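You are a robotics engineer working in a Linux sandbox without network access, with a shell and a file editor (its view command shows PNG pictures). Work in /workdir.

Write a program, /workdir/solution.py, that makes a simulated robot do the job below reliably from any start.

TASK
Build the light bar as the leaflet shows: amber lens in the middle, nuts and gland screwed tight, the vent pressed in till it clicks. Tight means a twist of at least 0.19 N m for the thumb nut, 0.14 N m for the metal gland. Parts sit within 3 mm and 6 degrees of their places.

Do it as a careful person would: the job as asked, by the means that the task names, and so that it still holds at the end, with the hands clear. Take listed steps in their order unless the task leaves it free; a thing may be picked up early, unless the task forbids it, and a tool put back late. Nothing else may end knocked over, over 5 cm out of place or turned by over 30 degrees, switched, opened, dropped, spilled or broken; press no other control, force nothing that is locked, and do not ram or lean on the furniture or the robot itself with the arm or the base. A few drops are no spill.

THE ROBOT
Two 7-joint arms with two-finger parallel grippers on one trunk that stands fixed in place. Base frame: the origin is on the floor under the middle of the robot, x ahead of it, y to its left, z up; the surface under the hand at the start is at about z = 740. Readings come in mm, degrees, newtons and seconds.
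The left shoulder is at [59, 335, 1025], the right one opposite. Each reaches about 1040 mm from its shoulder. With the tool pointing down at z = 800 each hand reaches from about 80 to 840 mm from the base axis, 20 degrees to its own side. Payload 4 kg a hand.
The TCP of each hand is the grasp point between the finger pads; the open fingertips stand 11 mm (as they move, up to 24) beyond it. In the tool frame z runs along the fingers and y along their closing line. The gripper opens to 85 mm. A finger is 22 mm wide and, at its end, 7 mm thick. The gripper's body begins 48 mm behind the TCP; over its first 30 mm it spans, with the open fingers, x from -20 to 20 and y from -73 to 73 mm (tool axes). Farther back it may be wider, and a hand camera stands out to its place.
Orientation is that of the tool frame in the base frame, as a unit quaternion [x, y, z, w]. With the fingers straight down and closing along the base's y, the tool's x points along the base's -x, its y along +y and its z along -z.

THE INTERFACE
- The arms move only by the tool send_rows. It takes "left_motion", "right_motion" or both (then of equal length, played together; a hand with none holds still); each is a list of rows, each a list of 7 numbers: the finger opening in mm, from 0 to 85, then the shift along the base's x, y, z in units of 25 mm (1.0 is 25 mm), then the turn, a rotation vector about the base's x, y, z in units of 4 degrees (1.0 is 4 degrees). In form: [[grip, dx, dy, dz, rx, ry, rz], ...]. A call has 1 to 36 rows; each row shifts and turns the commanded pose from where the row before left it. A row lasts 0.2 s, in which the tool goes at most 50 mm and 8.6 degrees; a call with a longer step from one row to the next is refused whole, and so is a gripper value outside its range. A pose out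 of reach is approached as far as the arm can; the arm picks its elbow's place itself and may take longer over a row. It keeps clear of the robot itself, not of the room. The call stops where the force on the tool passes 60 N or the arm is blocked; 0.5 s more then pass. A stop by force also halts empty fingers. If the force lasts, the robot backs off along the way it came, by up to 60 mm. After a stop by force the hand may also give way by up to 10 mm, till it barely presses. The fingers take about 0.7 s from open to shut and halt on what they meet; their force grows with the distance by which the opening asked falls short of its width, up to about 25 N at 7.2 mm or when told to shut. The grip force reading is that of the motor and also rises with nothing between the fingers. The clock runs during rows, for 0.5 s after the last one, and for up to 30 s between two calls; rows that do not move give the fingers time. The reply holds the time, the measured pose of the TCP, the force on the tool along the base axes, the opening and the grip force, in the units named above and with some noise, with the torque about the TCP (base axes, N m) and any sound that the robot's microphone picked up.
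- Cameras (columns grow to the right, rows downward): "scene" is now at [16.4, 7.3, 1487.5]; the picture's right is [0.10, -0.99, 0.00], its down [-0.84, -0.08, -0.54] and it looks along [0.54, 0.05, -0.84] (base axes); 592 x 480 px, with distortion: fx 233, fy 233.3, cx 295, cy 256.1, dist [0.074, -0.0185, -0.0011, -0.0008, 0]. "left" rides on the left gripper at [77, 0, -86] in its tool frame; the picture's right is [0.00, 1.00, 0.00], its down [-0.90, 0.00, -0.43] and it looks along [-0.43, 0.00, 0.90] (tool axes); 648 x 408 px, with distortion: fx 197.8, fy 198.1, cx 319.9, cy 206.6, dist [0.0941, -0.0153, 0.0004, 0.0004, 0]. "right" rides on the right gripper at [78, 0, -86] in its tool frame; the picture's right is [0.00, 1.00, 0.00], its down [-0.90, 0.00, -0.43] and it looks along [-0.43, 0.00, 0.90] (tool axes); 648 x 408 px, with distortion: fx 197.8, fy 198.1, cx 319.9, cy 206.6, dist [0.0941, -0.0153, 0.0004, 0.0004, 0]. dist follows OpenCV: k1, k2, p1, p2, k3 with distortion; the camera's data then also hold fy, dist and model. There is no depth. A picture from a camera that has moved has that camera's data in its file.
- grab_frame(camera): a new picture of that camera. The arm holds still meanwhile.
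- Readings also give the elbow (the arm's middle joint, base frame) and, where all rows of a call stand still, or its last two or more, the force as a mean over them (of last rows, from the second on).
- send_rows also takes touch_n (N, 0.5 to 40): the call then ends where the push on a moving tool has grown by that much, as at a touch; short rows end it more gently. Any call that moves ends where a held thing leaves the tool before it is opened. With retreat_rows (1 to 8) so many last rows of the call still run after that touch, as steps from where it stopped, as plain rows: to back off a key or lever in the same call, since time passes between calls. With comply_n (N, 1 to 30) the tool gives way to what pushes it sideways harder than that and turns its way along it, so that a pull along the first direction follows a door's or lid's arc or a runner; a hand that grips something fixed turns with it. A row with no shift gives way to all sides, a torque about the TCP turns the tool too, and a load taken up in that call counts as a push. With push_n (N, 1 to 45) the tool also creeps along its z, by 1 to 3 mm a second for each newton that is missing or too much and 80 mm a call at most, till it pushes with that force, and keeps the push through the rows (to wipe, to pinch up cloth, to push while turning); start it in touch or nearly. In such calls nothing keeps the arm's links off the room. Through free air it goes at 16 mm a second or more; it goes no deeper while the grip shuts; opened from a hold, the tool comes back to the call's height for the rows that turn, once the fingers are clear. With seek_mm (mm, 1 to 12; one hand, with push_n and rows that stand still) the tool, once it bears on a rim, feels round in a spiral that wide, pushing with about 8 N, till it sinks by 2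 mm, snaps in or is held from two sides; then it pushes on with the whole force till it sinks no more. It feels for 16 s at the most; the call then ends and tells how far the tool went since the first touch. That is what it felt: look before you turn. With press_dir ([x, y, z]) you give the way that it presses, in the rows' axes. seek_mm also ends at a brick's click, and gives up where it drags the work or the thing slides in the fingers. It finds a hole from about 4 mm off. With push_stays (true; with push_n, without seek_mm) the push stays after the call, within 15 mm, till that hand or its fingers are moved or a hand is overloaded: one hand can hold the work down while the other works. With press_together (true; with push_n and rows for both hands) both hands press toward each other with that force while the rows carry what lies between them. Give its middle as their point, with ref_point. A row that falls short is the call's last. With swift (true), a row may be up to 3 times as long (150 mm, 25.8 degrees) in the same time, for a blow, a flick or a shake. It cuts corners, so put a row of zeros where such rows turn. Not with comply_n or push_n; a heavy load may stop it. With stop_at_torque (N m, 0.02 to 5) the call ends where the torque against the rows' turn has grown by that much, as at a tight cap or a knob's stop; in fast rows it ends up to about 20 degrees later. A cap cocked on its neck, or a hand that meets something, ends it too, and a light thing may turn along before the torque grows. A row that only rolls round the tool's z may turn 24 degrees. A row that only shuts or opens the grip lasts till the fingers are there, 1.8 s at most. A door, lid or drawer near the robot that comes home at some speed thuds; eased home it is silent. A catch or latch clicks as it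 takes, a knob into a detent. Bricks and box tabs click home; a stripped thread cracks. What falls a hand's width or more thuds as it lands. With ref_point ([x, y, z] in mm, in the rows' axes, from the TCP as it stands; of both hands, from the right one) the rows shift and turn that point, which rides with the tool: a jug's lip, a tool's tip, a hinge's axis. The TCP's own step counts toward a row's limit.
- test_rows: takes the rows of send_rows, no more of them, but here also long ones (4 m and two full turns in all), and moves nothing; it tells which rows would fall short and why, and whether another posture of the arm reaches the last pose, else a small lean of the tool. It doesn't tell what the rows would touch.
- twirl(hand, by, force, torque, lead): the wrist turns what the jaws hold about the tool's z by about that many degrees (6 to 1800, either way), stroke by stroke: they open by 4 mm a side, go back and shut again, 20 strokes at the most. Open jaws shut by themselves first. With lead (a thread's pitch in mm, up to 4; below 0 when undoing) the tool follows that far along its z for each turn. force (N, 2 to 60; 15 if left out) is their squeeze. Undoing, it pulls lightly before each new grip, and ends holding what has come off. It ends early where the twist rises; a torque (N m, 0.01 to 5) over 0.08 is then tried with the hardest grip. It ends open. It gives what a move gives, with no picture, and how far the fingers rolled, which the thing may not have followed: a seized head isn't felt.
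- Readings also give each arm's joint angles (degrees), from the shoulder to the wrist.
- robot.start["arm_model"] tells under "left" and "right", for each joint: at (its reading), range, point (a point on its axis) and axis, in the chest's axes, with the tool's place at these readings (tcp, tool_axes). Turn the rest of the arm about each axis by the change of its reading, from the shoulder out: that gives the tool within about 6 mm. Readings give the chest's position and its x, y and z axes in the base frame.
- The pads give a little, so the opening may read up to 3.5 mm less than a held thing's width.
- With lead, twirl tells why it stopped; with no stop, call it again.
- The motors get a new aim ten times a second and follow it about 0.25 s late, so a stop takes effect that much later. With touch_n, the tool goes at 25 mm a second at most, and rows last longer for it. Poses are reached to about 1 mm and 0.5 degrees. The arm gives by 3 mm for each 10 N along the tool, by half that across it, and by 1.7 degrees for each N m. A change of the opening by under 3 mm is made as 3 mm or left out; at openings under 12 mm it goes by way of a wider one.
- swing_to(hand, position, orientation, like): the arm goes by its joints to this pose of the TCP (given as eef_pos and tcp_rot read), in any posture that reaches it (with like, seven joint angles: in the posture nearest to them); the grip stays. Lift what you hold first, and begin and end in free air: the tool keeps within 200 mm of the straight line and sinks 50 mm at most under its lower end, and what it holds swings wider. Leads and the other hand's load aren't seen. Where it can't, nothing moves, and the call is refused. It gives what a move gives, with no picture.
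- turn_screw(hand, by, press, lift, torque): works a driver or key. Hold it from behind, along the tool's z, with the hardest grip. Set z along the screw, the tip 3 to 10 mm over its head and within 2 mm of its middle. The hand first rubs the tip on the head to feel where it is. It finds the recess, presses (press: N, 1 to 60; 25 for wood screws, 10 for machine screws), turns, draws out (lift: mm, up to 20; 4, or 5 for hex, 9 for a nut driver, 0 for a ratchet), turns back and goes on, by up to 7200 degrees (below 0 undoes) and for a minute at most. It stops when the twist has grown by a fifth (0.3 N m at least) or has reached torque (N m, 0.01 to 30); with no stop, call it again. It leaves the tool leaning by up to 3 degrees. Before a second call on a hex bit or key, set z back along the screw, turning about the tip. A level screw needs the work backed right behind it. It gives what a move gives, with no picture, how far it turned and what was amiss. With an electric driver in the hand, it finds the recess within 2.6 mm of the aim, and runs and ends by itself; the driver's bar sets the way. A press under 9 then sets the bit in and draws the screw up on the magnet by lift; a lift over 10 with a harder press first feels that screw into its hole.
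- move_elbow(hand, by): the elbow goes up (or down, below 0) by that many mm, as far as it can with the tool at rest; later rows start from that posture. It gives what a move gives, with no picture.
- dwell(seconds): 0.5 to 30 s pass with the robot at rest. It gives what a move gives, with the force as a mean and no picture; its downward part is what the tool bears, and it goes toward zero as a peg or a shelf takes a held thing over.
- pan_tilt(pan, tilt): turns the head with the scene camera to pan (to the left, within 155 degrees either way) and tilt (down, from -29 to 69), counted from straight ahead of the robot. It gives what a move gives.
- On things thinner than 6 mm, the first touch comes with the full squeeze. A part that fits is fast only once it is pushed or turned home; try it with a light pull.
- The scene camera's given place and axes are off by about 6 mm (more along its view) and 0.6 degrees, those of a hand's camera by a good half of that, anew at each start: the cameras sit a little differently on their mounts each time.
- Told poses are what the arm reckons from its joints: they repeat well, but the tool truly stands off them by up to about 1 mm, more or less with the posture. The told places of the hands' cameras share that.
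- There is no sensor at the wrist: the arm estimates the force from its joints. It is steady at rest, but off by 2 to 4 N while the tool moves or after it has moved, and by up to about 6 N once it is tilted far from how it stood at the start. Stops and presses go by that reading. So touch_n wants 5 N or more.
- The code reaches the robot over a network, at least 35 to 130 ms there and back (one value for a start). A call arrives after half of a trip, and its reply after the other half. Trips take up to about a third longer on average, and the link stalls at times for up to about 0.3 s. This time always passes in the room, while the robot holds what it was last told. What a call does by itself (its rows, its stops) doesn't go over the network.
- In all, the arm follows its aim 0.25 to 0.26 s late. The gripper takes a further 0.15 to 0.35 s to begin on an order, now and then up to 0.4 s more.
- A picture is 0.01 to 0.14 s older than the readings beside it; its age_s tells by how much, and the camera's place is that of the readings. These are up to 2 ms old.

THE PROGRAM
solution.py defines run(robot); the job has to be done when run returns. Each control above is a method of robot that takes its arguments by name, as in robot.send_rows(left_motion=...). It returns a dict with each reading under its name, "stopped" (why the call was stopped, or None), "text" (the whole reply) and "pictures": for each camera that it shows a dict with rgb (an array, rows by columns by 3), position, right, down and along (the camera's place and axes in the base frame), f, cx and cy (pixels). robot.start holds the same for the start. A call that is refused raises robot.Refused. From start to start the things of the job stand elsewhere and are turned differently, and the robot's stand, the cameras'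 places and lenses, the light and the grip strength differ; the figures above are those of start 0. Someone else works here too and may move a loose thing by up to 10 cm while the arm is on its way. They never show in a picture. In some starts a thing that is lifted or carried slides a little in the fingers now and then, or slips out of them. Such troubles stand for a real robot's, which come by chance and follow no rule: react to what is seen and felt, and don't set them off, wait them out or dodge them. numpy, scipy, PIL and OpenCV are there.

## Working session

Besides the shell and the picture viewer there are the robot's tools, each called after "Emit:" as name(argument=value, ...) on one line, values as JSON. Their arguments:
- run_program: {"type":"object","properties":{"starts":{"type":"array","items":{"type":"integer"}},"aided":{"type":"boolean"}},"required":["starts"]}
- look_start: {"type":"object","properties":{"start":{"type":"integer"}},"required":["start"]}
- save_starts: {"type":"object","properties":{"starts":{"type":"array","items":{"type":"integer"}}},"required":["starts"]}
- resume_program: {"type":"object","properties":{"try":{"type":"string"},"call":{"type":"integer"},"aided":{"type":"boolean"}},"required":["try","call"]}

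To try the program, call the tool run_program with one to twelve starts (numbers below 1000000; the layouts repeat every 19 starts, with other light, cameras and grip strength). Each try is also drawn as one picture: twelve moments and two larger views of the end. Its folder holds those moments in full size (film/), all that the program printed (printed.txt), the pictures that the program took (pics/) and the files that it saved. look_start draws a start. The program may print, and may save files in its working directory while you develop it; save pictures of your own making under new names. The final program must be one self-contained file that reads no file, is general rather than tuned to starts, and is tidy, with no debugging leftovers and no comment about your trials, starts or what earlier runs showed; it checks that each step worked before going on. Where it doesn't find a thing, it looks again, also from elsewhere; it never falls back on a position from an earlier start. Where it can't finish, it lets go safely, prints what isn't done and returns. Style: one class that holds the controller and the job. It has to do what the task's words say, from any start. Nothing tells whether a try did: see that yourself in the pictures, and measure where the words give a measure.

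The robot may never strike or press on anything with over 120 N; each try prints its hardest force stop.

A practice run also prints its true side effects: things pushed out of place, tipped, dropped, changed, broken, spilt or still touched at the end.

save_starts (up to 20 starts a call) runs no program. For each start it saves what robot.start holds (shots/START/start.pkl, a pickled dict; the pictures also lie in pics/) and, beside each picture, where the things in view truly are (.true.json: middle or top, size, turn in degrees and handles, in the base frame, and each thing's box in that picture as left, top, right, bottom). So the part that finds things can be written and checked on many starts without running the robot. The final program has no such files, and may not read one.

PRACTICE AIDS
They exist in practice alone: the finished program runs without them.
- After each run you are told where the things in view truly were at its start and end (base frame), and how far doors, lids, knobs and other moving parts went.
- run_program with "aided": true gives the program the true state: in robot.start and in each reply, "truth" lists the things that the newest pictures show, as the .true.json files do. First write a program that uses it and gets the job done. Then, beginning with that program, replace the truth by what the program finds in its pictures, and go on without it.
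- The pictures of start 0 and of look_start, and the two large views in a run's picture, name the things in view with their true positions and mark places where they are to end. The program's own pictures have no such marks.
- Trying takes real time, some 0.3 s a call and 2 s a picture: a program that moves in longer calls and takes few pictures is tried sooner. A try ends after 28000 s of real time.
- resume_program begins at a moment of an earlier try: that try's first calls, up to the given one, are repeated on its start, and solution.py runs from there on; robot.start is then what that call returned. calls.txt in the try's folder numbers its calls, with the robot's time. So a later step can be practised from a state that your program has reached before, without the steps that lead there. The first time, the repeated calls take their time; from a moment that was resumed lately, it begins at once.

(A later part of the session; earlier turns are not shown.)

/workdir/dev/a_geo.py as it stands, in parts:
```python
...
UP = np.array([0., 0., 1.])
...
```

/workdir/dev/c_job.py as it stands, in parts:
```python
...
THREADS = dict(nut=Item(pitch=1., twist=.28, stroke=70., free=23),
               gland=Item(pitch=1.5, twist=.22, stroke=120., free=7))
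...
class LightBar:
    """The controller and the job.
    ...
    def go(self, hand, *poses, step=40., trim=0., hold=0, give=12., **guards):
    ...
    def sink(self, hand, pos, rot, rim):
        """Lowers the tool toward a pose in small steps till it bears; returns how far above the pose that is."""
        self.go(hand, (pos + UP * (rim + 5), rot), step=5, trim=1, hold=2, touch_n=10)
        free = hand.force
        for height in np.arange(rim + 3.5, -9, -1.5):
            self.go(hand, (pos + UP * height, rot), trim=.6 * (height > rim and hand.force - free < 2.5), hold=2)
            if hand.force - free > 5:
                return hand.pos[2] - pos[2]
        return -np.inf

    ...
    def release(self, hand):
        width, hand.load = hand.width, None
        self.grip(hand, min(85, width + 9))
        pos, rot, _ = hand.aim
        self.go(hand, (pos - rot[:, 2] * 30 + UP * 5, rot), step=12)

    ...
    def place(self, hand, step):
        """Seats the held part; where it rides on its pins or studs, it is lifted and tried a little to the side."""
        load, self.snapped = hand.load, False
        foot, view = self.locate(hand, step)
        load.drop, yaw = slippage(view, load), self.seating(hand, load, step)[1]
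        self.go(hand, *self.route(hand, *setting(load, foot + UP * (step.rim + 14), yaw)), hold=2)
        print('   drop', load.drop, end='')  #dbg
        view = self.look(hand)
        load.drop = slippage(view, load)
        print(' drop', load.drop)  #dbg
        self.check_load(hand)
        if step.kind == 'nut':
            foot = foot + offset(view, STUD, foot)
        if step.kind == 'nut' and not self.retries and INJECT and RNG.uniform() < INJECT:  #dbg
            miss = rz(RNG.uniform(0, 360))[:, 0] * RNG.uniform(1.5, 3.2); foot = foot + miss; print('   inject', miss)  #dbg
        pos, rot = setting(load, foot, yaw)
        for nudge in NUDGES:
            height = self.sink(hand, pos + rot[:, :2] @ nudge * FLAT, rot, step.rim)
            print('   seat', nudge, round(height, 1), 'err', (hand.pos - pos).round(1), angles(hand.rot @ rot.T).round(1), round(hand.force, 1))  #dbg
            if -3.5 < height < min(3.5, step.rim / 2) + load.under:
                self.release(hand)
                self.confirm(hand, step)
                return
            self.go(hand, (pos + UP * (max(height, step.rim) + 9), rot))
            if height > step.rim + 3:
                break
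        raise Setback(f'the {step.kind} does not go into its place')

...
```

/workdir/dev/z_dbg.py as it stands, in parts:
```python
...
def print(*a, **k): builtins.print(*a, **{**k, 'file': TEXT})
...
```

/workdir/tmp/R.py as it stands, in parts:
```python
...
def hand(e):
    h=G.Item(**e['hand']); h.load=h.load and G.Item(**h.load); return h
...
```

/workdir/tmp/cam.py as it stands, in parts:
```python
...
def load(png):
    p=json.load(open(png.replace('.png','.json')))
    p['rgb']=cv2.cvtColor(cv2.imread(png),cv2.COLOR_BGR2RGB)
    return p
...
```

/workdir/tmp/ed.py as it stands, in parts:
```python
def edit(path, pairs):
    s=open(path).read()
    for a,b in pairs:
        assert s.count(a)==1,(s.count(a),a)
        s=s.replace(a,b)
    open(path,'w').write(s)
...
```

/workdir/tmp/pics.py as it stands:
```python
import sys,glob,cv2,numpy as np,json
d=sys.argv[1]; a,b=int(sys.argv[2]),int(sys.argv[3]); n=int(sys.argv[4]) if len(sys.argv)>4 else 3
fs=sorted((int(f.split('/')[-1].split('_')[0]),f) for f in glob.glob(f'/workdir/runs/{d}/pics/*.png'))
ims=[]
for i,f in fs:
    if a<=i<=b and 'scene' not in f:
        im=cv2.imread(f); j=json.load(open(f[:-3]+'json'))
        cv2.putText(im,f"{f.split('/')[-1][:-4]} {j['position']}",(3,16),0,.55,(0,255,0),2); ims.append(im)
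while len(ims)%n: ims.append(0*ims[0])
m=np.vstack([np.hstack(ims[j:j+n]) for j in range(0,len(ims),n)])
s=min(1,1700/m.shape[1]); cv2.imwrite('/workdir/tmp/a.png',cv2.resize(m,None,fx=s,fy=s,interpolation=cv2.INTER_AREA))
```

```bash
cd /workdir && cat runs/052_start117/printed.txt; ls runs/052_start117/pics | grep png | sort -n | tr '\n' ' ' | cut -c1-1500; echo; cat dev/z_seat.py dev/z_range.py dev/z_drop.py; cat build.sh
```

```text
Setback: the module has moved
Setback: the left hand was stopped: stopped in row 10 (left hand): the held thing left the tool; the commanded pose is now the measured one
Setback: the module is not between the fingers
Setback: the module does not go into its place
Setback: the module does not go into its place
Setback: the module does not go into its place
Setback: the module does not go into its place
Setback: the right hand was stopped: stopped in row 3 (right hand): the held thing left the tool; the commanded pose is now the measured one
Setback: the module is not between the fingers
Setback: the right hand fell short
Setback: the right hand fell short
Not done: module, module, cup, cup, cup, flood, amber, flood, gasket, hood, nut, nut, nut, nut, gland, vent
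000_left.png 000_right.png 000_scene.png 007_left.png 012_right.png 018_left.png 021_left.png 025_left.png 028_left.png 032_left.png 035_left.png 039_left.png 042_left.png 047_right.png 051_right.png 055_right.png 058_right.png 062_right.png 065_right.png 069_right.png 072_right.png 077_left.png 081_left.png 086_right.png 090_right.png 094_right.png 098_right.png 105_right.png 108_right.png 112_right.png 117_left.png 121_left.png 124_left.png 128_left.png 133_left.png 135_left.png 155_left.png 158_left.png 161_left.png 165_left.png 169_left.png 172_left.png 176_left.png 181_left.png 183_left.png 202_left.png 206_left.png 209_left.png 213_left.png 218_left.png 224_left.png 227_left.png 238_right.png 242_right.png 246_left.png 249_left.png 254_right.png 258_left.png 262_left.png 265_left.png 269_left.png 273_left.png 275_left.png 378_left.png 397_left.png 402_right.png 405_right.png 410_right.png 414_right.png 416_right.png 513_right.png 533_right.png 536_right.png 540_right.png 544_right.png 546_right.png 640_right.png 661_left.png 666_right.png 669_right.png 673_right.png 677_right.png 679_right.png 774_right.png 795_left.png 800_right.png 803_right.png 807_right.png 811_right.png 813_right.png 850_right.png 853_right.png 864_right.png 868_left.png 871_left.png 875_right.png 878_right.png 881_right.png 884_right.png 890_right.png 


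_sink = LightBar.sink
def sink(self, hand, pos, rot, rim):
    step = self.todo[0]
    if sys._getframe(1).f_code.co_name == 'place' and not getattr(step, 'dropped', 0):
        step.dropped = 1
        self.go(hand, (pos + UP * (rim + 9), rot), trim=1, hold=2)
        w = hand.opening
        self.grip(hand, min(85, hand.width + 9)); hand.width = 0
        raise Setback('LET GO')
    return _sink(self, hand, pos, rot, rim)
LightBar.sink = sink
_release = LightBar.release
def release(self, hand):
    if hand.width == 0: hand.width = hand.opening - 9
    _release(self, hand)
LightBar.release = release


def run(robot):
    import builtins
    real = robot
    class Shim:
        def __getattr__(self, name): return getattr(real, name)
    robot = Shim(); start = dict(real.start)
    start['pictures'] = {n: real.grab_frame(camera=n)['pictures'][n] for n in ('left', 'right')}
    robot.start = start
    job = LightBar(robot); job.keep = lambda *a: None
    hand = job.hands[0]; job.hands[1].parked = True
    hand.mount = np.array([-1.97, 4.25, -2.7, 0, .01, .08]); hand.table = 740.05; hand.opening = 14.
    rot = tool(heading(hand.rot)); at = np.array([0, 0, 32.4 + 2.3])
    foot = np.array([650.4, 177.9, 778.3]); home = foot.copy(); rng = np.random.default_rng(SEED)
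    def hover():
        job.go(hand, (foot + UP * 22 - rot @ at, rot), hold=2)
        v = job.look(hand)
        return foot + offset(v, STUD, foot), rot.T @ offset(v, NUT_TOP, hand.pos + hand.rot @ at)
    foot, dn = hover()
    for k in range(COUNT):
        r = RADII[k % len(RADII)]; a = rng.uniform(0, 6.283); o = r * np.array([np.cos(a), np.sin(a), 0])
        if o @ (foot - home) > 0: o = -o
        pos = foot + o - rot @ (at + dn); trace = []
        go = job.go
        def spy(*a, **k):
            go(*a, **k); trace.append(f'{hand.pos[2] - pos[2]:.1f}/{hand.force:.0f}')
        job.go = spy
        try: h = job.sink(hand, pos, rot, 6)
        except Setback as e: h = 99
        job.go = go
        err = rot.T @ (hand.pos - pos)
        t = [(t['centre'][2], t['tilt']) for t in real.grab_frame(camera='left')['truth'] if 'nut' in t['name'] and gap(t['centre'], foot) < 15]
        job.go(hand, (hand.aim[0] + UP * 12, rot), step=5)
        old = foot; foot, dn = hover()
        left = rot.T @ (old + o - foot) + err
        builtins.print(f'{r} o {(rot.T @ o)[:2].round(1)} h {h:.1f} left {left[:2].round(1)} dn {dn[:2].round(1)} {t}', ' '.join(trace[-5:]), 'BAD' if np.hypot(*left[:2]) > 1.3 else '')
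SEED, COUNT, RADII = 1, 48, (.5, 1, 1.5, 2)

def run(robot):
    rng = np.random.default_rng(int(robot.start['left_eef_pos'][0] * 10))
    try:
        job = LightBar(robot)
        all(job.attempt(action, hand) for action in (job.park, job.calibrate) for hand in job.hands); job.attempt(job.find_base)
        robot.pan_tilt(pan=150, tilt=-20); robot.grab_frame(camera='scene')
        one = {s.kind: s for s in job.todo}
        job.todo = [one[k] for k in KINDS_TO_DROP]
        def trial(step, drop):
            hand = job.fetch(step)
            print('FETCHED', step.kind, round(job.clock), [(t['centre'], t['tilt']) for t in job.reply.get('truth') or [] if 'centre' in t and gap(t['centre'], hand.pos) < 25])
            if not drop or step.kind == 'gasket':
                job.set_aside(hand, step); return
            spot, yaw = job.spare_spot(hand, step)
            pos, rot = setting(hand.load, spot, yaw)
            rot = tool(heading(rot), rng.uniform(10, 35), rng.uniform(-25, 25))
            job.go(hand, *job.route(hand, pos * FLAT + UP * (hand.table + 95), rot), hold=1)
            job.grip(hand, hand.load.width + 10); hand.load = None
            job.leads = [l for l in job.leads if l.kind != step.kind]; job.remember(hand.pos)
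            print('DROP', step.kind, spot.round())
        while job.todo:
            step = job.todo[0]
            print('STEP', step.kind, round(job.clock))
            ok = job.attempt(trial, step, len(job.todo) > 1 and job.todo[1] is step)
            if not ok: print('Not done', step.kind)
            job.todo.pop(0)
    except Exception: print(traceback.format_exc())
    finally:
        pickle.dump(LOG, open('log.pkl', 'wb')); open('dev.txt', 'w').write(TEXT.getvalue())
KINDS_TO_DROP = ['cup'] * 3 + ['nut'] * 4 + ['vent'] * 3 + ['gland'] + ['gasket'] * 2
#!/bin/bash
cd /workdir
if [ "$1" = final ]; then cat dev/a_geo.py dev/b_see.py dev/c_job.py | grep -v '#dbg' > solution.py
else cat dev/a_geo.py dev/b_see.py dev/c_job.py dev/z_dbg.py > solution.py; fi
python3 -c "import ast;ast.parse(open('solution.py').read())" && wc -l solution.py
```

```bash
cd /workdir && python3 tmp/pics.py 052_start117 202 378 4
```

```text
(no output)
```

View /workdir/tmp/a.png

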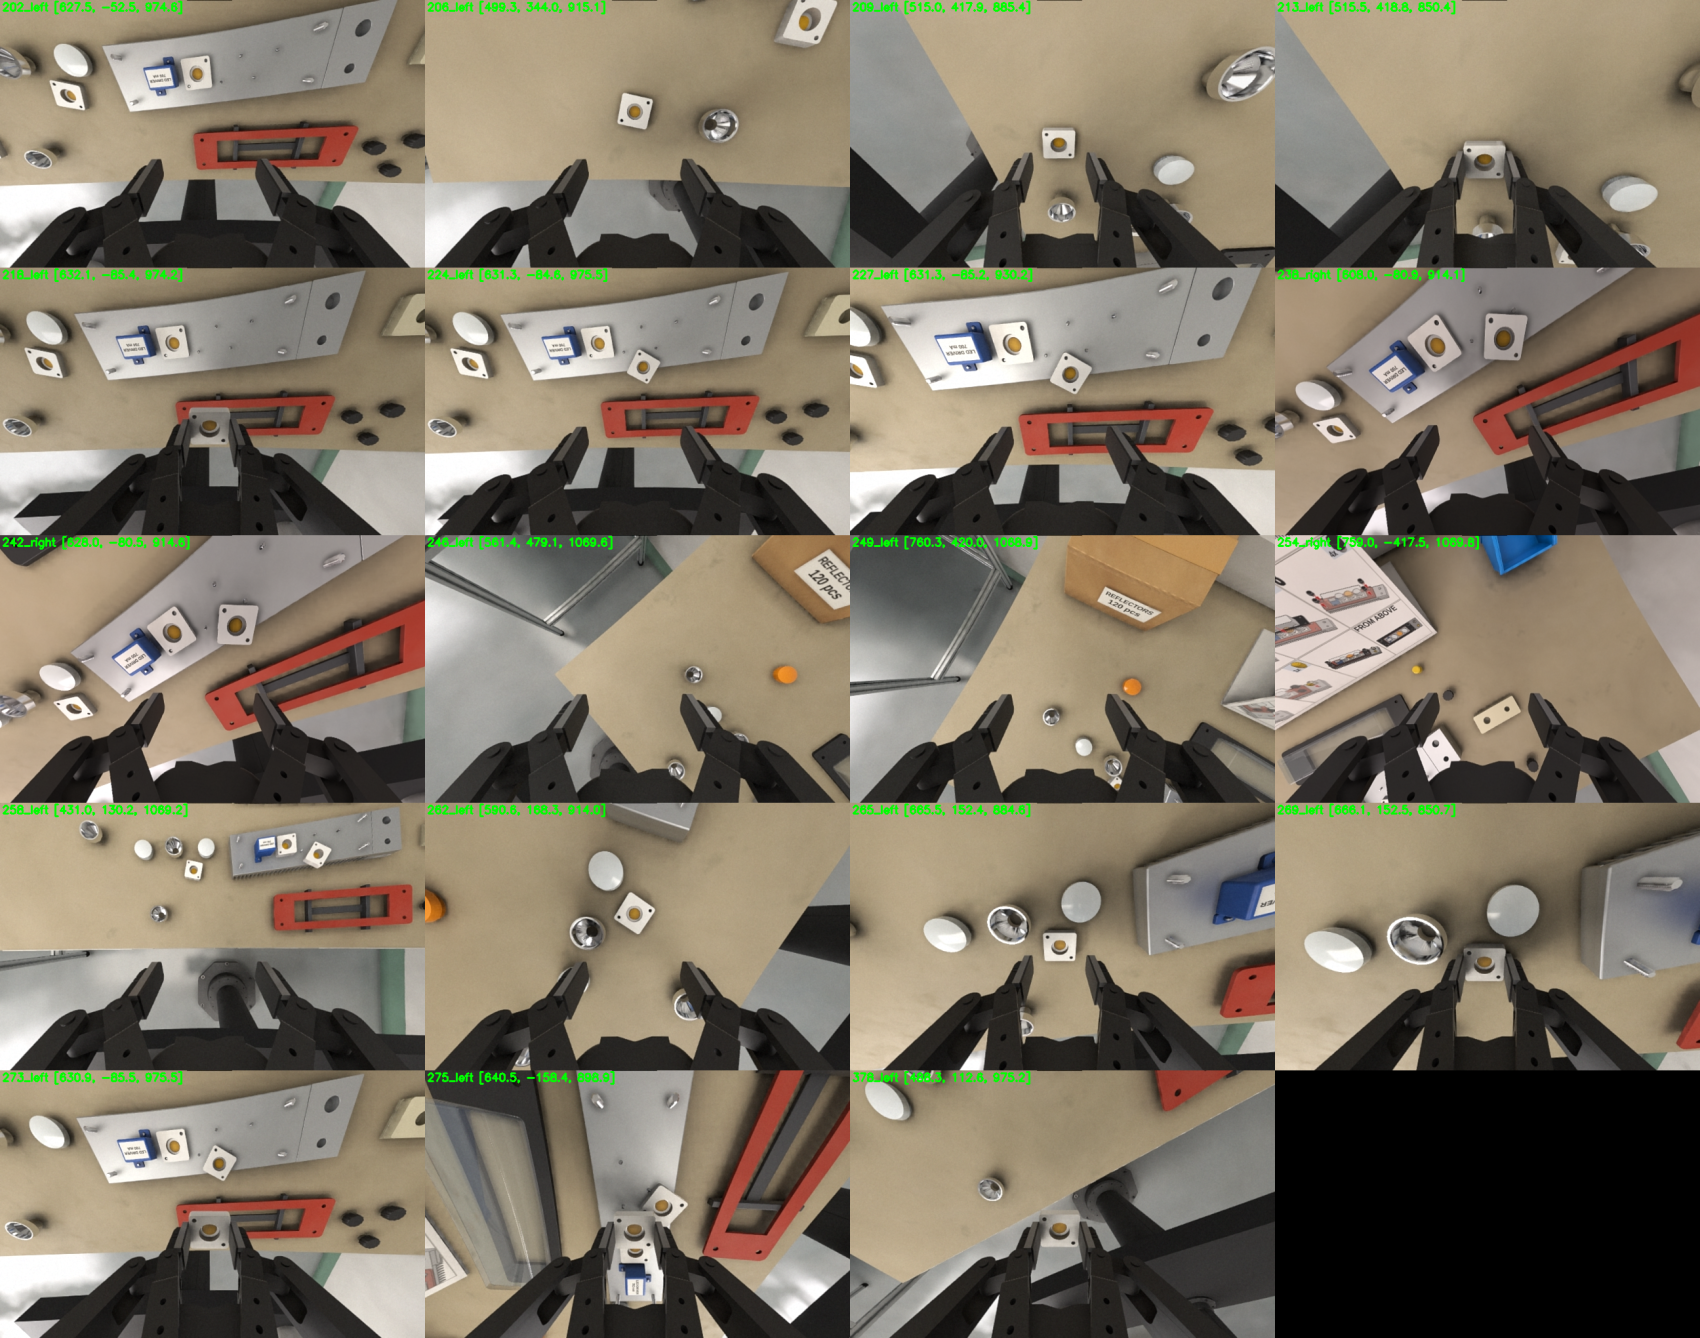

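```bash
cd /workdir && ls runs | wc -l; ls runs/*/dev.txt 2>/dev/null | wc -l; grep -h -c "left the tool" runs/*/printed.txt | awk '{s+=$1} END {print s}'; for f in $(grep -l "left the tool" runs/*/printed.txt runs/*/dev.txt 2>/dev/null); do echo "== $f $(grep -c 'left the tool' $f) $(tail -1 $f | cut -c1-80)"; done
```

```text
187
85
15
== runs/006_start0/printed.txt 2 [([575.0, 434.0, 744.0], -168.0, 0), ([475.0, 490.0, 744.0], 105.0, 0), ([360.0,
== runs/025_start0/printed.txt 1 1 1039 [([596.0, -235.0, 752.0], 103.0)] base [([540.0, 15.0, 759.0], -92.0)] w 
== runs/032_start0/printed.txt 1 Not done: nut, gland, vent
== runs/033_start17/printed.txt 1 Not done: gasket, hood, nut, nut, nut, nut, gland, vent
== runs/045_start102/printed.txt 1 The light bar is built.
== runs/045_start103/printed.txt 1 The light bar is built.
== runs/052_start112/printed.txt 2 The light bar is built.
== runs/052_start117/printed.txt 2 Not done: module, module, cup, cup, cup, flood, amber, flood, gasket, hood, nut,
== runs/052_start121/printed.txt 1 The light bar is built.
== runs/052_start123/printed.txt 3 Not done: nut, gland, vent
== runs/035_start8/dev.txt 2 Not done: gland, vent
== runs/036_start1/dev.txt 3 Not done: vent
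== runs/036_start17/dev.txt 1 Not done: cup, flood, amber, flood, gasket, hood, nut, nut, nut, nut, gland, ven
== runs/037_start13/dev.txt 1 Setback: the vent is not where it was seen
== runs/037_start16/dev.txt 2    [112 run]DROPPED vent [ 464. -512.  740.] []
== runs/037_start7/dev.txt 2 Setback: the right hand was stopped: stopped in row 10 (right hand): the held th
== runs/038_start2/dev.txt 2 Not done gasket
== runs/038_start8/dev.txt 2 Not done gasket
== runs/039_start1/dev.txt 3 The light bar is built.
== runs/039_start10/dev.txt 1 The light bar is built.
== runs/039_start17/dev.txt 1 The light bar is built.
== runs/039_start2/dev.txt 2 Not done: module, module, cup, cup, cup, flood, amber, flood, gasket, hood, nut,
== runs/039_start8/dev.txt 3 The light bar is built.
== runs/040_start46/dev.txt 1 Not done: module, cup, cup, cup, flood, amber, flood, gasket, hood, nut, nut, nu
== runs/041_start50/dev.txt 1 Not done: amber, flood, gasket, hood, nut, nut, nut, nut, gland, vent
== runs/041_start52/dev.txt 1 Not done: nut, gland, vent
== runs/042_start68/dev.txt 1 The light bar is built.
== runs/042_start70/dev.txt 1 The light bar is built.
== runs/042_start72/dev.txt 1 The light bar is built.
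```

```bash
cd /workdir && for f in $(grep -l "left the tool" runs/0{35,36,39,40,41,42}*/dev.txt 2>/dev/null); do echo "== $f"; awk '/^STEP/{s=$0} /left the tool/{print "  " s; print "  " substr(p3,1,130); print "  " substr(p2,1,130); print "  " substr(p1,1,100); print "  " substr($0,1,70)} {p3=p2;p2=p1;p1=$0}' $f; done | cut -c1-135 | head -120
```

```text
== runs/035_start8/dev.txt
  STEP gland [146.7  20.1] 232
     hover [0. 0. 0.] 0.0 1.02
     took lying err [0.1 0.5 0.4] width 23.5
     [52 take:held]    heard: thud
  Setback: the right hand was stopped: stopped in row 35 (right hand): t
  STEP gland [146.7  20.1] 232
     hover [0. 0. 0.] 0.0 1.32
     took lying err [-0.1  0.4 -0.5] width 23.2
     [106 take:held]    heard: thud
  Setback: the right hand was stopped: stopped in row 16 (right hand): t
== runs/036_start1/dev.txt
  STEP driver [-104.3    0. ] 138
     [25 take:hover]   hover [ 0.2 -0.1 -0. ] 0.1 1.0
     took driver err [ 0.1  0.4 -0.5] width 26.6
     [26 take:held]   stop at [461.6 346.  796.5] 156 16.9
  Setback: the left hand was stopped: stopped in row 4 (left hand): the 
  STEP module [37.3  0. ] 294
     [46 take:hover]   hover [0.  0.2 0. ] -0.1 0.96
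     took module err [ 0.5  0.2 -1. ] width 38.2
     [47 take:held]   stop at [411.4 175.7 873.9] 309 28.1
  Setback: the left hand was stopped: stopped in row 5 (left hand): the 
  STEP gland [146.7  20.1] 1533
     [143 take:hover]   hover [-0.3 -0.2 -0. ] 0.0 1.0
     took gland err [ 0.5 -0.2  0.2] width 23.0
     [144 take:held]   stop at [392.1  87.7 802.7] 1616 11.9
  Setback: the right hand was stopped: stopped in row 4 (right hand): th
== runs/036_start17/dev.txt
  STEP cup [37.3  0. ] 406
     took cup err [ 0.3 -0.5 -0.2] width 37.6
     [62 take:held]    heard: thud
     stop at [577.6 329.1 876.2] 423 28.1
  Setback: the left hand was stopped: stopped in row 9 (left hand): the 
== runs/039_start1/dev.txt
  STEP hood [-31.2   0. ] 694
     [96 take:hover]   hover [-0.2 -0.4  0. ] 0.0 0.8
     took hood err [ 0.4  0.  -0.7] width 56.2
     [97 take:held]   stop at [ 646.2 -219.8  807.4] 708 42.5
  Setback: the right hand was stopped: stopped in row 4 (right hand): th
  STEP hood [-31.2   0. ] 694
     [99 take:hover]   hover [-0.3 -0.6 -0. ] 0.0 0.79
     took hood err [ 0.1 -0.  -0.7] width 56.2
     [100 take:held]   stop at [ 645.9 -219.5  807. ] 727 42.5
  Setback: the right hand was stopped: stopped in row 4 (right hand): th
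  STEP nut [-156.05   28.  ] 1404
     hover [0. 0. 0.] 0.0 0.87
     took lying nut err [ 0.5  0.4 -0.2] width 24.1
     [142 take:held]   stop at [535.5 174.1 794.1] 1490 14.4
  Setback: the left hand was stopped: stopped in row 4 (left hand): the 
== runs/039_start10/dev.txt
  STEP gland [146.7  20.1] 1652
     took lying gland err [-0.2  0.2 -0.5] width 23.7
     [149 take:held]    heard: thud
     stop at [ 454.8 -506.9  888.3] 1683 12.5
  Setback: the right hand was stopped: stopped in row 12 (right hand): t
== runs/039_start17/dev.txt
  STEP gland [146.7  20.1] 1599
     took lying gland err [ 0.4 -0.5 -0.4] width 23.6
     [140 take:held]    heard: thud
     stop at [ 514.8 -329.5  887.8] 1627 12.4
  Setback: the right hand was stopped: stopped in row 12 (right hand): t
== runs/039_start2/dev.txt
  STEP module [-9.9  0. ] 271
     seat (0, 0) 5.0 err [0.2 0.1 5. ] [ 0.1 -0.1  0.2] 7.8
     seat (1.3, 0) 4.8 err [-0.1 -0.4  4.8] [ 0.3  0.  -0.2] 8.8
     stop at [571.3 -96.2 805.6] 319 28.0
  Setback: the left hand was stopped: stopped in row 1 (left hand): the 
  STEP module [-9.9  0. ] 271
     [74 take:hover]   hover [ 0. -0.  0.] 0.0 0.96
     took module err [ 0.1 -0.  -0.2] width 38.0
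     [75 take:held]   stop at [493.4  59.8 881.6] 1146 28.0
  Setback: the left hand was stopped: stopped in row 11 (left hand): the
== runs/039_start8/dev.txt
  STEP driver [-104.3    0. ] 154
     [26 take:hover]   hover [-0.  -0.5 -0. ] -0.1 1.0
     took driver err [-0.2 -0.1 -0.3] width 26.7
     [27 take:held]   stop at [484.3 525.2 796.8] 172 16.5
  Setback: the left hand was stopped: stopped in row 4 (left hand): the 
  STEP driver [-104.3    0. ] 154
     took driver err [-1.  -0.1 -0.1] width 26.7
     [30 take:held]    heard: thud
     stop at [493.2 368.7 877.7] 193 16.8
  Setback: the left hand was stopped: stopped in row 8 (left hand): the 
  STEP gland [146.7  20.1] 1562
     hover [0. 0. 0.] 0.0 1.39
     took lying gland err [-0.7  0.2 -0.5] width 23.2
     [143 take:held]   stop at [ 654.1 -505.1  871.3] 1635 11.6
  Setback: the right hand was stopped: stopped in row 16 (right hand): t
== runs/040_start46/dev.txt
  STEP module [-57.2   0. ] 190
     took module err [-0.1  0.6 -0.3] width 38.1
     [34 take:held]    heard: thud
     stop at [578.5 176.9 877.7] 206 28.5
  Setback: the left hand was stopped: stopped in row 6 (left hand): the 
== runs/041_start50/dev.txt
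  STEP amber [-10.2   0. ] 765
     [122 shows]   confirm [0.4 0.5] 0.04
     took amber err [ 0.  -4.7 -4.2] width 32.5
     [123 take:held]   stop at [516.2  61.5 836.1] 806 26.0
  Setback: the left hand was stopped: stopped in row 3 (left hand): the 
== runs/041_start52/dev.txt
  STEP nut [-156.05   28.  ] 1223
     [145 shows]   confirm [ 0.3 -0.3] 0.24
     took nut err [ 0.6 -3.8 -4.9] width 23.2
     [146 take:held]   stop at [675.3  72.5 828.9] 1313 13.6
  Setback: the left hand was stopped: stopped in row 3 (left hand): the 
== runs/042_start68/dev.txt
  STEP driver [-104.1    0. ] 143
     [26 take:hover]   hover [-0.1 -0.1  0. ] 0.2 1.0
     took driver err [ 0.5  0.1 -0.3] width 26.8
     [27 take:held]   stop at [695.7 209.4 796.8] 157 16.4
  Setback: the left hand was stopped: stopped in row 4 (left hand): the 
== runs/042_start70/dev.txt
  STEP cup [36.8  0. ] 404
     took cup err [ 0.2 -0.5 -0.1] width 38.0
     [67 take:held]    heard: thud
     stop at [477.2 199.6 881.4] 433 28.3
  Setback: the left hand was stopped: stopped in row 13 (left hand): the
== runs/042_start72/dev.txt
  STEP flood [36.8  0. ] 594
```

```bash
cd /workdir && cat > tmp/confirms.py <<'E'
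import glob,re,collections,numpy as np
S=collections.defaultdict(list)
for f in sorted(glob.glob('runs/0[45]*/dev.txt')):
    kind=None; prev=''
    for l in open(f):
        if l.startswith('STEP'): kind=l.split()[1]
        m=re.search(r'confirm \[(.*?)\] ([\d.]+)',l)
        if m and 'confirm' not in prev: S[kind].append((float(m[2]),f.split('/')[1]))
        prev=l
for k,v in S.items():
    v.sort(); print(k,len(v),np.percentile([a for a,_ in v],[10,50]).round(2),v[:9])
E
python3 tmp/confirms.py; cd tmp && cat > t1.py <<'E'
from P import *
run='052_start123'
import glob
names=sorted((int(f.split('/')[-1].split('_')[0]),f.split('/')[-1][:-4]) for f in glob.glob(f'/workdir/runs/{run}/pics/*left.png'))
print([n for i,n in names if i<100])
E
python3 t1.py; cat R.py
```

```text
driver 20 [1. 1.] [(1.0, '040_start42'), (1.0, '040_start44'), (1.0, '040_start46'), (1.0, '040_start50'), (1.0, '041_start42'), (1.0, '041_start44'), (1.0, '041_start50'), (1.0, '041_start52'), (1.0, '042_start57')]
module 59 [1. 1.] [(1.0, '040_start42'), (1.0, '040_start42'), (1.0, '040_start42'), (1.0, '040_start44'), (1.0, '040_start44'), (1.0, '040_start44'), (1.0, '040_start46'), (1.0, '040_start46'), (1.0, '040_start50')]
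cup 56 [0.36 0.49] [(0.12, '040_start50'), (0.25, '040_start42'), (0.27, '041_start50'), (0.31, '041_start42'), (0.35, '042_start64'), (0.35, '042_start83'), (0.37, '042_start57'), (0.37, '042_start68'), (0.41, '040_start42')]
flood 33 [1. 1.] [(0.98, '042_start72'), (0.98, '042_start83'), (0.98, '042_start87'), (1.0, '040_start44'), (1.0, '040_start44'), (1.0, '041_start42'), (1.0, '041_start42'), (1.0, '041_start44'), (1.0, '041_start44')]
amber 19 [0.21 1.  ] [(0.04, '041_start50'), (0.04, '041_start50'), (0.25, '041_start50'), (1.0, '040_start44'), (1.0, '041_start42'), (1.0, '041_start44'), (1.0, '041_start52'), (1.0, '042_start57'), (1.0, '042_start61')]
gasket 32 [1. 1.] [(0.99, '050_start12'), (1.0, '040_start44'), (1.0, '041_start42'), (1.0, '041_start44'), (1.0, '041_start52'), (1.0, '042_start57'), (1.0, '042_start61'), (1.0, '042_start64'), (1.0, '042_start68')]
hood 31 [0.99 1.  ] [(0.98, '042_start72'), (0.98, '051_start100'), (0.99, '042_start57'), (0.99, '042_start64'), (0.99, '042_start70'), (0.99, '042_start73'), (0.99, '042_start83'), (0.99, '050_start100'), (1.0, '041_start42')]
nut 131 [0.3  0.71] [(0.09, '050_start9'), (0.14, '051_start12'), (0.17, '050_start12'), (0.19, '050_start1'), (0.19, '051_start1'), (0.23, '050_start100'), (0.23, '051_start2'), (0.25, '051_start5'), (0.26, '042_start91')]
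gland 21 [1. 1.] [(0.2, '050_start8'), (1.0, '041_start44'), (1.0, '042_start57'), (1.0, '042_start61'), (1.0, '042_start64'), (1.0, '042_start68'), (1.0, '042_start70'), (1.0, '042_start72'), (1.0, '042_start73')]
vent 13 [1. 1.] [(0.53, '041_start44'), (1.0, '042_start57'), (1.0, '042_start61'), (1.0, '042_start64'), (1.0, '042_start68'), (1.0, '042_start70'), (1.0, '042_start72'), (1.0, '042_start73'), (1.0, '042_start76')]
['000_left', '009_left', '013_left', '016_left', '020_left', '024_left', '027_left', '031_left', '034_left', '038_left', '041_left', '076_left', '080_left']
import pickle,glob,sys,types,numpy as np,cv2
from D import mont
np.set_printoptions(suppress=True, linewidth=200, precision=2, legacy='1.25')
G=types.ModuleType('G'); exec(''.join(open('/workdir/dev/'+f).read() for f in('a_geo.py','b_see.py','c_job.py')),G.__dict__)
def log(n): return pickle.load(open(glob.glob(f'/workdir/runs/{n}*')[0]+'/log.pkl','rb'))
def hand(e):
    h=G.Item(**e['hand']); h.load=h.load and G.Item(**h.load); return h
def view(e,load=False):
    v=G.Item(**e['view']); v.rgb=v.rgb.astype(np.float32); h=hand(e)
    if not hasattr(v,'tool_pos'):
        v.pos=v.pos-np.array([-.19,-.88,-.56] if h.name=='left' else [-.68,.98,-.13]); v.tool_pos,v.tool_rot=h.pos,h.rot
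    v.hidden=v.fingers=G.finger_mask(v,h); G.balance(v,h.table); return v
def L_(n): return pickle.load(open(f'/workdir/runs/{n}/log.pkl','rb'))
def strip(L,idx,mid,half,res,out='/workdir/tmp/a.png',n=8):
    ims=[]
    for i in idx:
        v=view(L[i]); img,valid,p=G.rectify(v,np.array(mid,float),half,res)
        if valid.mean()<.6: continue
        im=np.ascontiguousarray(np.clip(img*valid[...,None],0,255)[::-1,::-1,::-1]).astype(np.uint8)
        cv2.putText(im,f"{i} {L[i]['tag'][:8]} {L[i]['kind']}",(3,12),0,.4,(0,255,0),1); ims.append(im)
    while len(ims)%n: ims.append(0*ims[0])
    cv2.imwrite(out,np.vstack([np.hstack(ims[j:j+n]) for j in range(0,len(ims),n)]))
```

```bash
cd /workdir && grep grab_frame runs/052_start123/calls.txt | awk '$1>540 && $1<760 {printf "%s(%s) ", $1, $2}'; echo; wc -l runs/052_start123/calls.txt; head -3 runs/052_start123/calls.txt; cat runs/052_start123/pics/810_left.json | head -c 600; grep twirl runs/052_start123/calls.txt | awk '{printf "%s ", $1}'
```

```text
544(874.3) 558(936.8) 563(946.0) 566(949.2) 570(953.8) 574(959.2) 576(962.8) 592(982.7) 606(1073.5) 620(1134.9) 623(1138.2) 627(1142.7) 631(1147.2) 633(1150.8) 649(1171.0) 663(1267.6) 677(1330.4) 680(1334.6) 684(1343.2) 687(1349.7) 690(1354.6) 694(1359.2) 699(1366.7) 719(1397.4) 722(1401.1) 726(1405.6) 730(1409.9) 732(1413.5) 746(1431.3) 749(1433.4) 754(1441.6) 759(1447.4) 
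1414 runs/052_start123/calls.txt
1 5.6 s send_rows
2 11.2 s send_rows
3 14.1 s swing_to
{"position": [593.9, 183.4, 929.1], "right": [0.0023, -1.0, -0.0027], "down": [-0.9033, -0.0033, 0.4291], "along": [-0.4291, 0.0014, -0.9033], "f": 197.8, "cx": 319.9, "cy": 206.6, "fy": 198.1, "dist": [0.0941, -0.0153, 0.0004, 0.0004, 0], "model": "radial", "age_s": 0.089}548 550 552 554 610 612 614 616 667 669 671 673 
```

```bash
cd /workdir && cat > solution.py <<'E'
import numpy as np
def run(robot):
    def show(tag, r):
        print(tag, np.round(r['left_eef_pos'], 1), np.round(r['left_force'], 1), np.round(r['left_wrist_torque'], 2), r['left_grip_width'], r.get('stopped'))
    show('start', robot.start)
    g = 14.
    for dz in [0] + [2] * 6 + [-2] * 6:
        show(dz, robot.send_rows(left_motion=[[g, 0, 0, dz / 25, 0, 0, 0]] + [[g, 0, 0, 0, 0, 0, 0]] * 2))
    r = robot.send_rows(left_motion=[[g, 0, 0, 1, 0, 0, 0]], touch_n=5); show('touch', r)
    z = robot.start['left_eef_pos'][2] - r['left_eef_pos'][2] if r['stopped'] else -25
    show('back', robot.send_rows(left_motion=[[g, 0, 0, z / 75, 0, 0, 0]] * 3 + [[g, 0, 0, 0, 0, 0, 0]] * 2))
    r = robot.twirl(hand='left', by=-140, force=30, lead=-1); show('twirl', r); print(r['text'][-500:])
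    robot.grab_frame(camera='left')
    g = 14. if r['left_grip_width'] < 26 else 35.
    for dz in [3] * 5:
        show(dz, robot.send_rows(left_motion=[[g, 0, 0, dz / 25, 0, 0, 0]] + [[g, 0, 0, 0, 0, 0, 0]] * 2))
    robot.grab_frame(camera='left')
E
```

```text
(no output)
```

Emit:
resume_program(try="052_start123", call=754)

```text
start 123: the program ran to its end; ended at 1501 s after 23 calls; force stops 0; side effects: lb nut3 is still touched; picture: runs/053_start123/film.png
truly, at the start (base frame, mm): finned lamp base middle [595.0, 71.0, 759.0], turned -89.0 degrees; potted driver middle [677.0, 499.0, 751.0], turned -60.0 degrees; led module middle [473.0, 313.0, 744.0], turned 179.0 degrees; reflector cup middle [839.0, 318.0, 752.0], turned 91.0 degrees; flood lens middle [507.0, 487.0, 749.0], turned 82.0 degrees; led module middle [668.0, 373.0, 744.0], turned 140.0 degrees; reflector cup middle [400.0, 373.0, 752.0], turned 85.0 degrees; amber lens middle [662.0, 605.0, 749.0], turned -100.0 degrees; led module middle [479.0, 387.0, 744.0], turned -150.0 degrees; reflector cup middle [542.0, 555.0, 752.0], turned 14.0 degrees; flood lens middle [563.0, 330.0, 749.0], turned 62.0 degrees; lamp gasket middle [466.0, 88.0, 754.0], turned -87.0 degrees; lamp hood middle [715.0, 136.0, 761.0], turned -89.0 degrees; thumb nut middle [424.0, -167.0, 749.0], turned 57.0 degrees; thumb nut middle [733.0, -146.0, 749.0], turned -171.0 degrees; thumb nut middle [685.0, -84.0, 749.0], turned 34.0 degrees
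truly, at the end (base frame, mm): finned lamp base middle [603.0, 69.0, 759.0], turned -85.0 degrees; potted driver middle [593.0, 173.0, 775.0], turned -85.0 degrees; led module middle [597.0, 126.0, 768.0], turned 95.0 degrees; reflector cup middle [597.0, 126.0, 778.0], turned 21.0 degrees; flood lens middle [598.0, 126.0, 794.0], turned -17.0 degrees; led module middle [606.0, 32.0, 768.0], turned 95.0 degrees; reflector cup middle [601.0, 79.0, 778.0], turned 2.0 degrees; amber lens middle [601.0, 79.0, 794.0], turned 146.0 degrees; led module middle [602.0, 79.0, 768.0], turned 96.0 degrees; reflector cup middle [606.0, 32.0, 778.0], turned -55.0 degrees; flood lens middle [605.0, 33.0, 794.0], turned 7.0 degrees; lamp gasket middle [600.0, 100.0, 766.0], turned -85.0 degrees; lamp hood middle [600.0, 100.0, 789.0], turned -85.0 degrees; thumb nut middle [561.0, 222.0, 782.0], turned 56.0 degrees; thumb nut middle [639.0, -22.0, 782.0], turned -55.0 degrees; thumb nut middle [584.0, -27.0, 782.0], turned 117.0 degrees
start [620.2 230.8 810.6] [-4.8  1.1  1.8] [ 0.09 -0.08 -0.01] 24.0 None
0 [620.3 230.8 810.6] [-4.8  1.1  1.8] [ 0.09 -0.1  -0.01] 24.0 None
2 [620.4 230.8 810.6] [-4.9  1.5  0.1] [ 0.09 -0.14 -0.02] 24.0 None
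2 [622.1 230.6 811.9] [-0.2  1.1 -7.6] [0.08 0.07 0.03] 24.0 None
2 [622.2 229.9 814. ] [-0.5 -0.2 -7.8] [-0.05  0.09 -0.01] 24.0 None
2 [622.3 229.8 815.5] [-0.6 -0.5 -8.3] [-0.07  0.03 -0.1 ] 24.0 None
2 [621.9 229.6 818. ] [-1.3 -0.6 -8.4] [-0.06 -0.05 -0.07] 24.0 None
2 [621.8 229.2 819.5] [-1.4 -1.9 -9. ] [-0.05 -0.01 -0.13] 24.0 None
-2 [622.2 229.5 818.1] [-1.  -1.4 -8.1] [-0.13 -0.01 -0.1 ] 24.0 None
-2 [622.5 230.1 815.9] [-0.7 -0.3 -6.9] [-0.24  0.01 -0.02] 24.0 None
-2 [622.4 230.3 813.7] [-0.5  0.4 -7. ] [-0.27  0.08 -0.1 ] 24.0 None
-2 [622.6 230.7 812. ] [-0.8  0.7 -6.7] [-0.26 -0.07 -0.1 ] 24.0 None
-2 [622.4 230.6 810.7] [ 0.2  2.1 -4.6] [-0.15  0.11 -0.02] 24.0 None
-2 [622.6 230.5 810.5] [-0.7  2.7 -3.7] [0.   0.06 0.  ] 24.0 None
touch [622.4 230.6 810.4] [-2.3  0.8 -1.6] [-0.09 -0.08 -0.04] 24.0 stopped in row 1 (left hand): the force on the tool changed by as much as was asked; the commanded pose now lies on the row's line, as far along as the tool got
back [622.4 230.6 810.4] [-2.   0.1 -0.5] [-0.1  -0.1  -0.04] 24.0 None
twirl [619.8 228.6 820.1] [-0.8 -1.6 -0.9] [ 0.07 -0.15 -0.1 ] 24.3 it has come off its thread and is still held
 [379.0, -540.7, 999.4]
right_tcp_rot: [1.0, 0.002, 0.0, -0.002]
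right_force: [0.7, -0.7, -1.0]
right_wrist_torque: [-0.16, 0.02, -0.11]
right_grip_width: 33.2
right_grip_force: 0.1
right_joint angles: [-64.5, 17.2, -39.8, 99.5, 11.6, 67.6, 21.7]
right_elbow: [106.1, -442.1, 1427.9]
chest position: [-0.0, 0.1, 1025.0]
chest axes: [[1.0, 0.0, 0.0], [0.0, 1.0, 0.0], [0.0, 0.0, 1.0]]
head pan, tilt: [18.6, 54.2]
fingers rolled: -112.0
strokes: 4
stopped: it has come off its thread and is still held
3 [620.  228.9 823.2] [-1.2 -0.7 -0.7] [ 0.   -0.16 -0.09] 24.3 None
3 [619.7 228.6 826.6] [-1.2 -0.2 -1.1] [-0.13 -0.11  0.04] 24.3 None
3 [619.6 227.8 829.7] [-1.9 -0.3 -0.9] [ 0.04 -0.13 -0.07] 24.3 None
3 [620.4 228.4 832.7] [-1.8 -0.1 -1.4] [-0.04 -0.19 -0.09] 24.3 None
3 [620.2 228.6 835.5] [-1.6 -0.3 -1.1] [-0.03 -0.18 -0.11] 24.3 None
```

```bash
cd /workdir && cp -r dev dev_052 && cat tmp/ed.py && python3 - <<'E'
import sys; sys.path.insert(0,'tmp')
from ed import *
edit(C,[("""            if -3.5 < height < min(3.5, step.rim / 2) + load.under:
                self.release(hand)
""","""            if -3.5 < height < min(3.5, step.rim / 2) + load.under:
                if step.kind in THREADS:  #dbg
                    at, tr = hand.pos, [hand.free, hand.force]  #dbg
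                    for dz in (2, 4, 6, 0):  #dbg
                        self.go(hand, (at + UP * dz, rot), hold=2); tr.append((round(hand.pos[2] - at[2], 1), hand.force))  #dbg
                    print('   PULL', tr)  #dbg
                self.release(hand)
"""),("""        free = hand.force
        for height in np.arange(rim + 3.5, -9, -1.5):""","""        free = hand.force
        hand.free = free  #dbg
        for height in np.arange(rim + 3.5, -9, -1.5):""")])
E
./build.sh; cat >> solution.py <<'E'
ONLY = ('gasket', 'hood', 'nut', 'gland')
INJECT = .5
LightBar.screw = lambda *a: None
E
```

```text
def edit(path, pairs):
    s=open(path).read()
    for a,b in pairs:
        assert s.count(a)==1,(s.count(a),a)
        s=s.replace(a,b)
    open(path,'w').write(s)
def between(path,a,b):
    s=open(path).read(); i=s.index(a); return s[i:s.index(b,i)] if b else s[i:]
A,B,C='/workdir/dev/a_geo.py','/workdir/dev/b_see.py','/workdir/dev/c_job.py'
1273 solution.py
```

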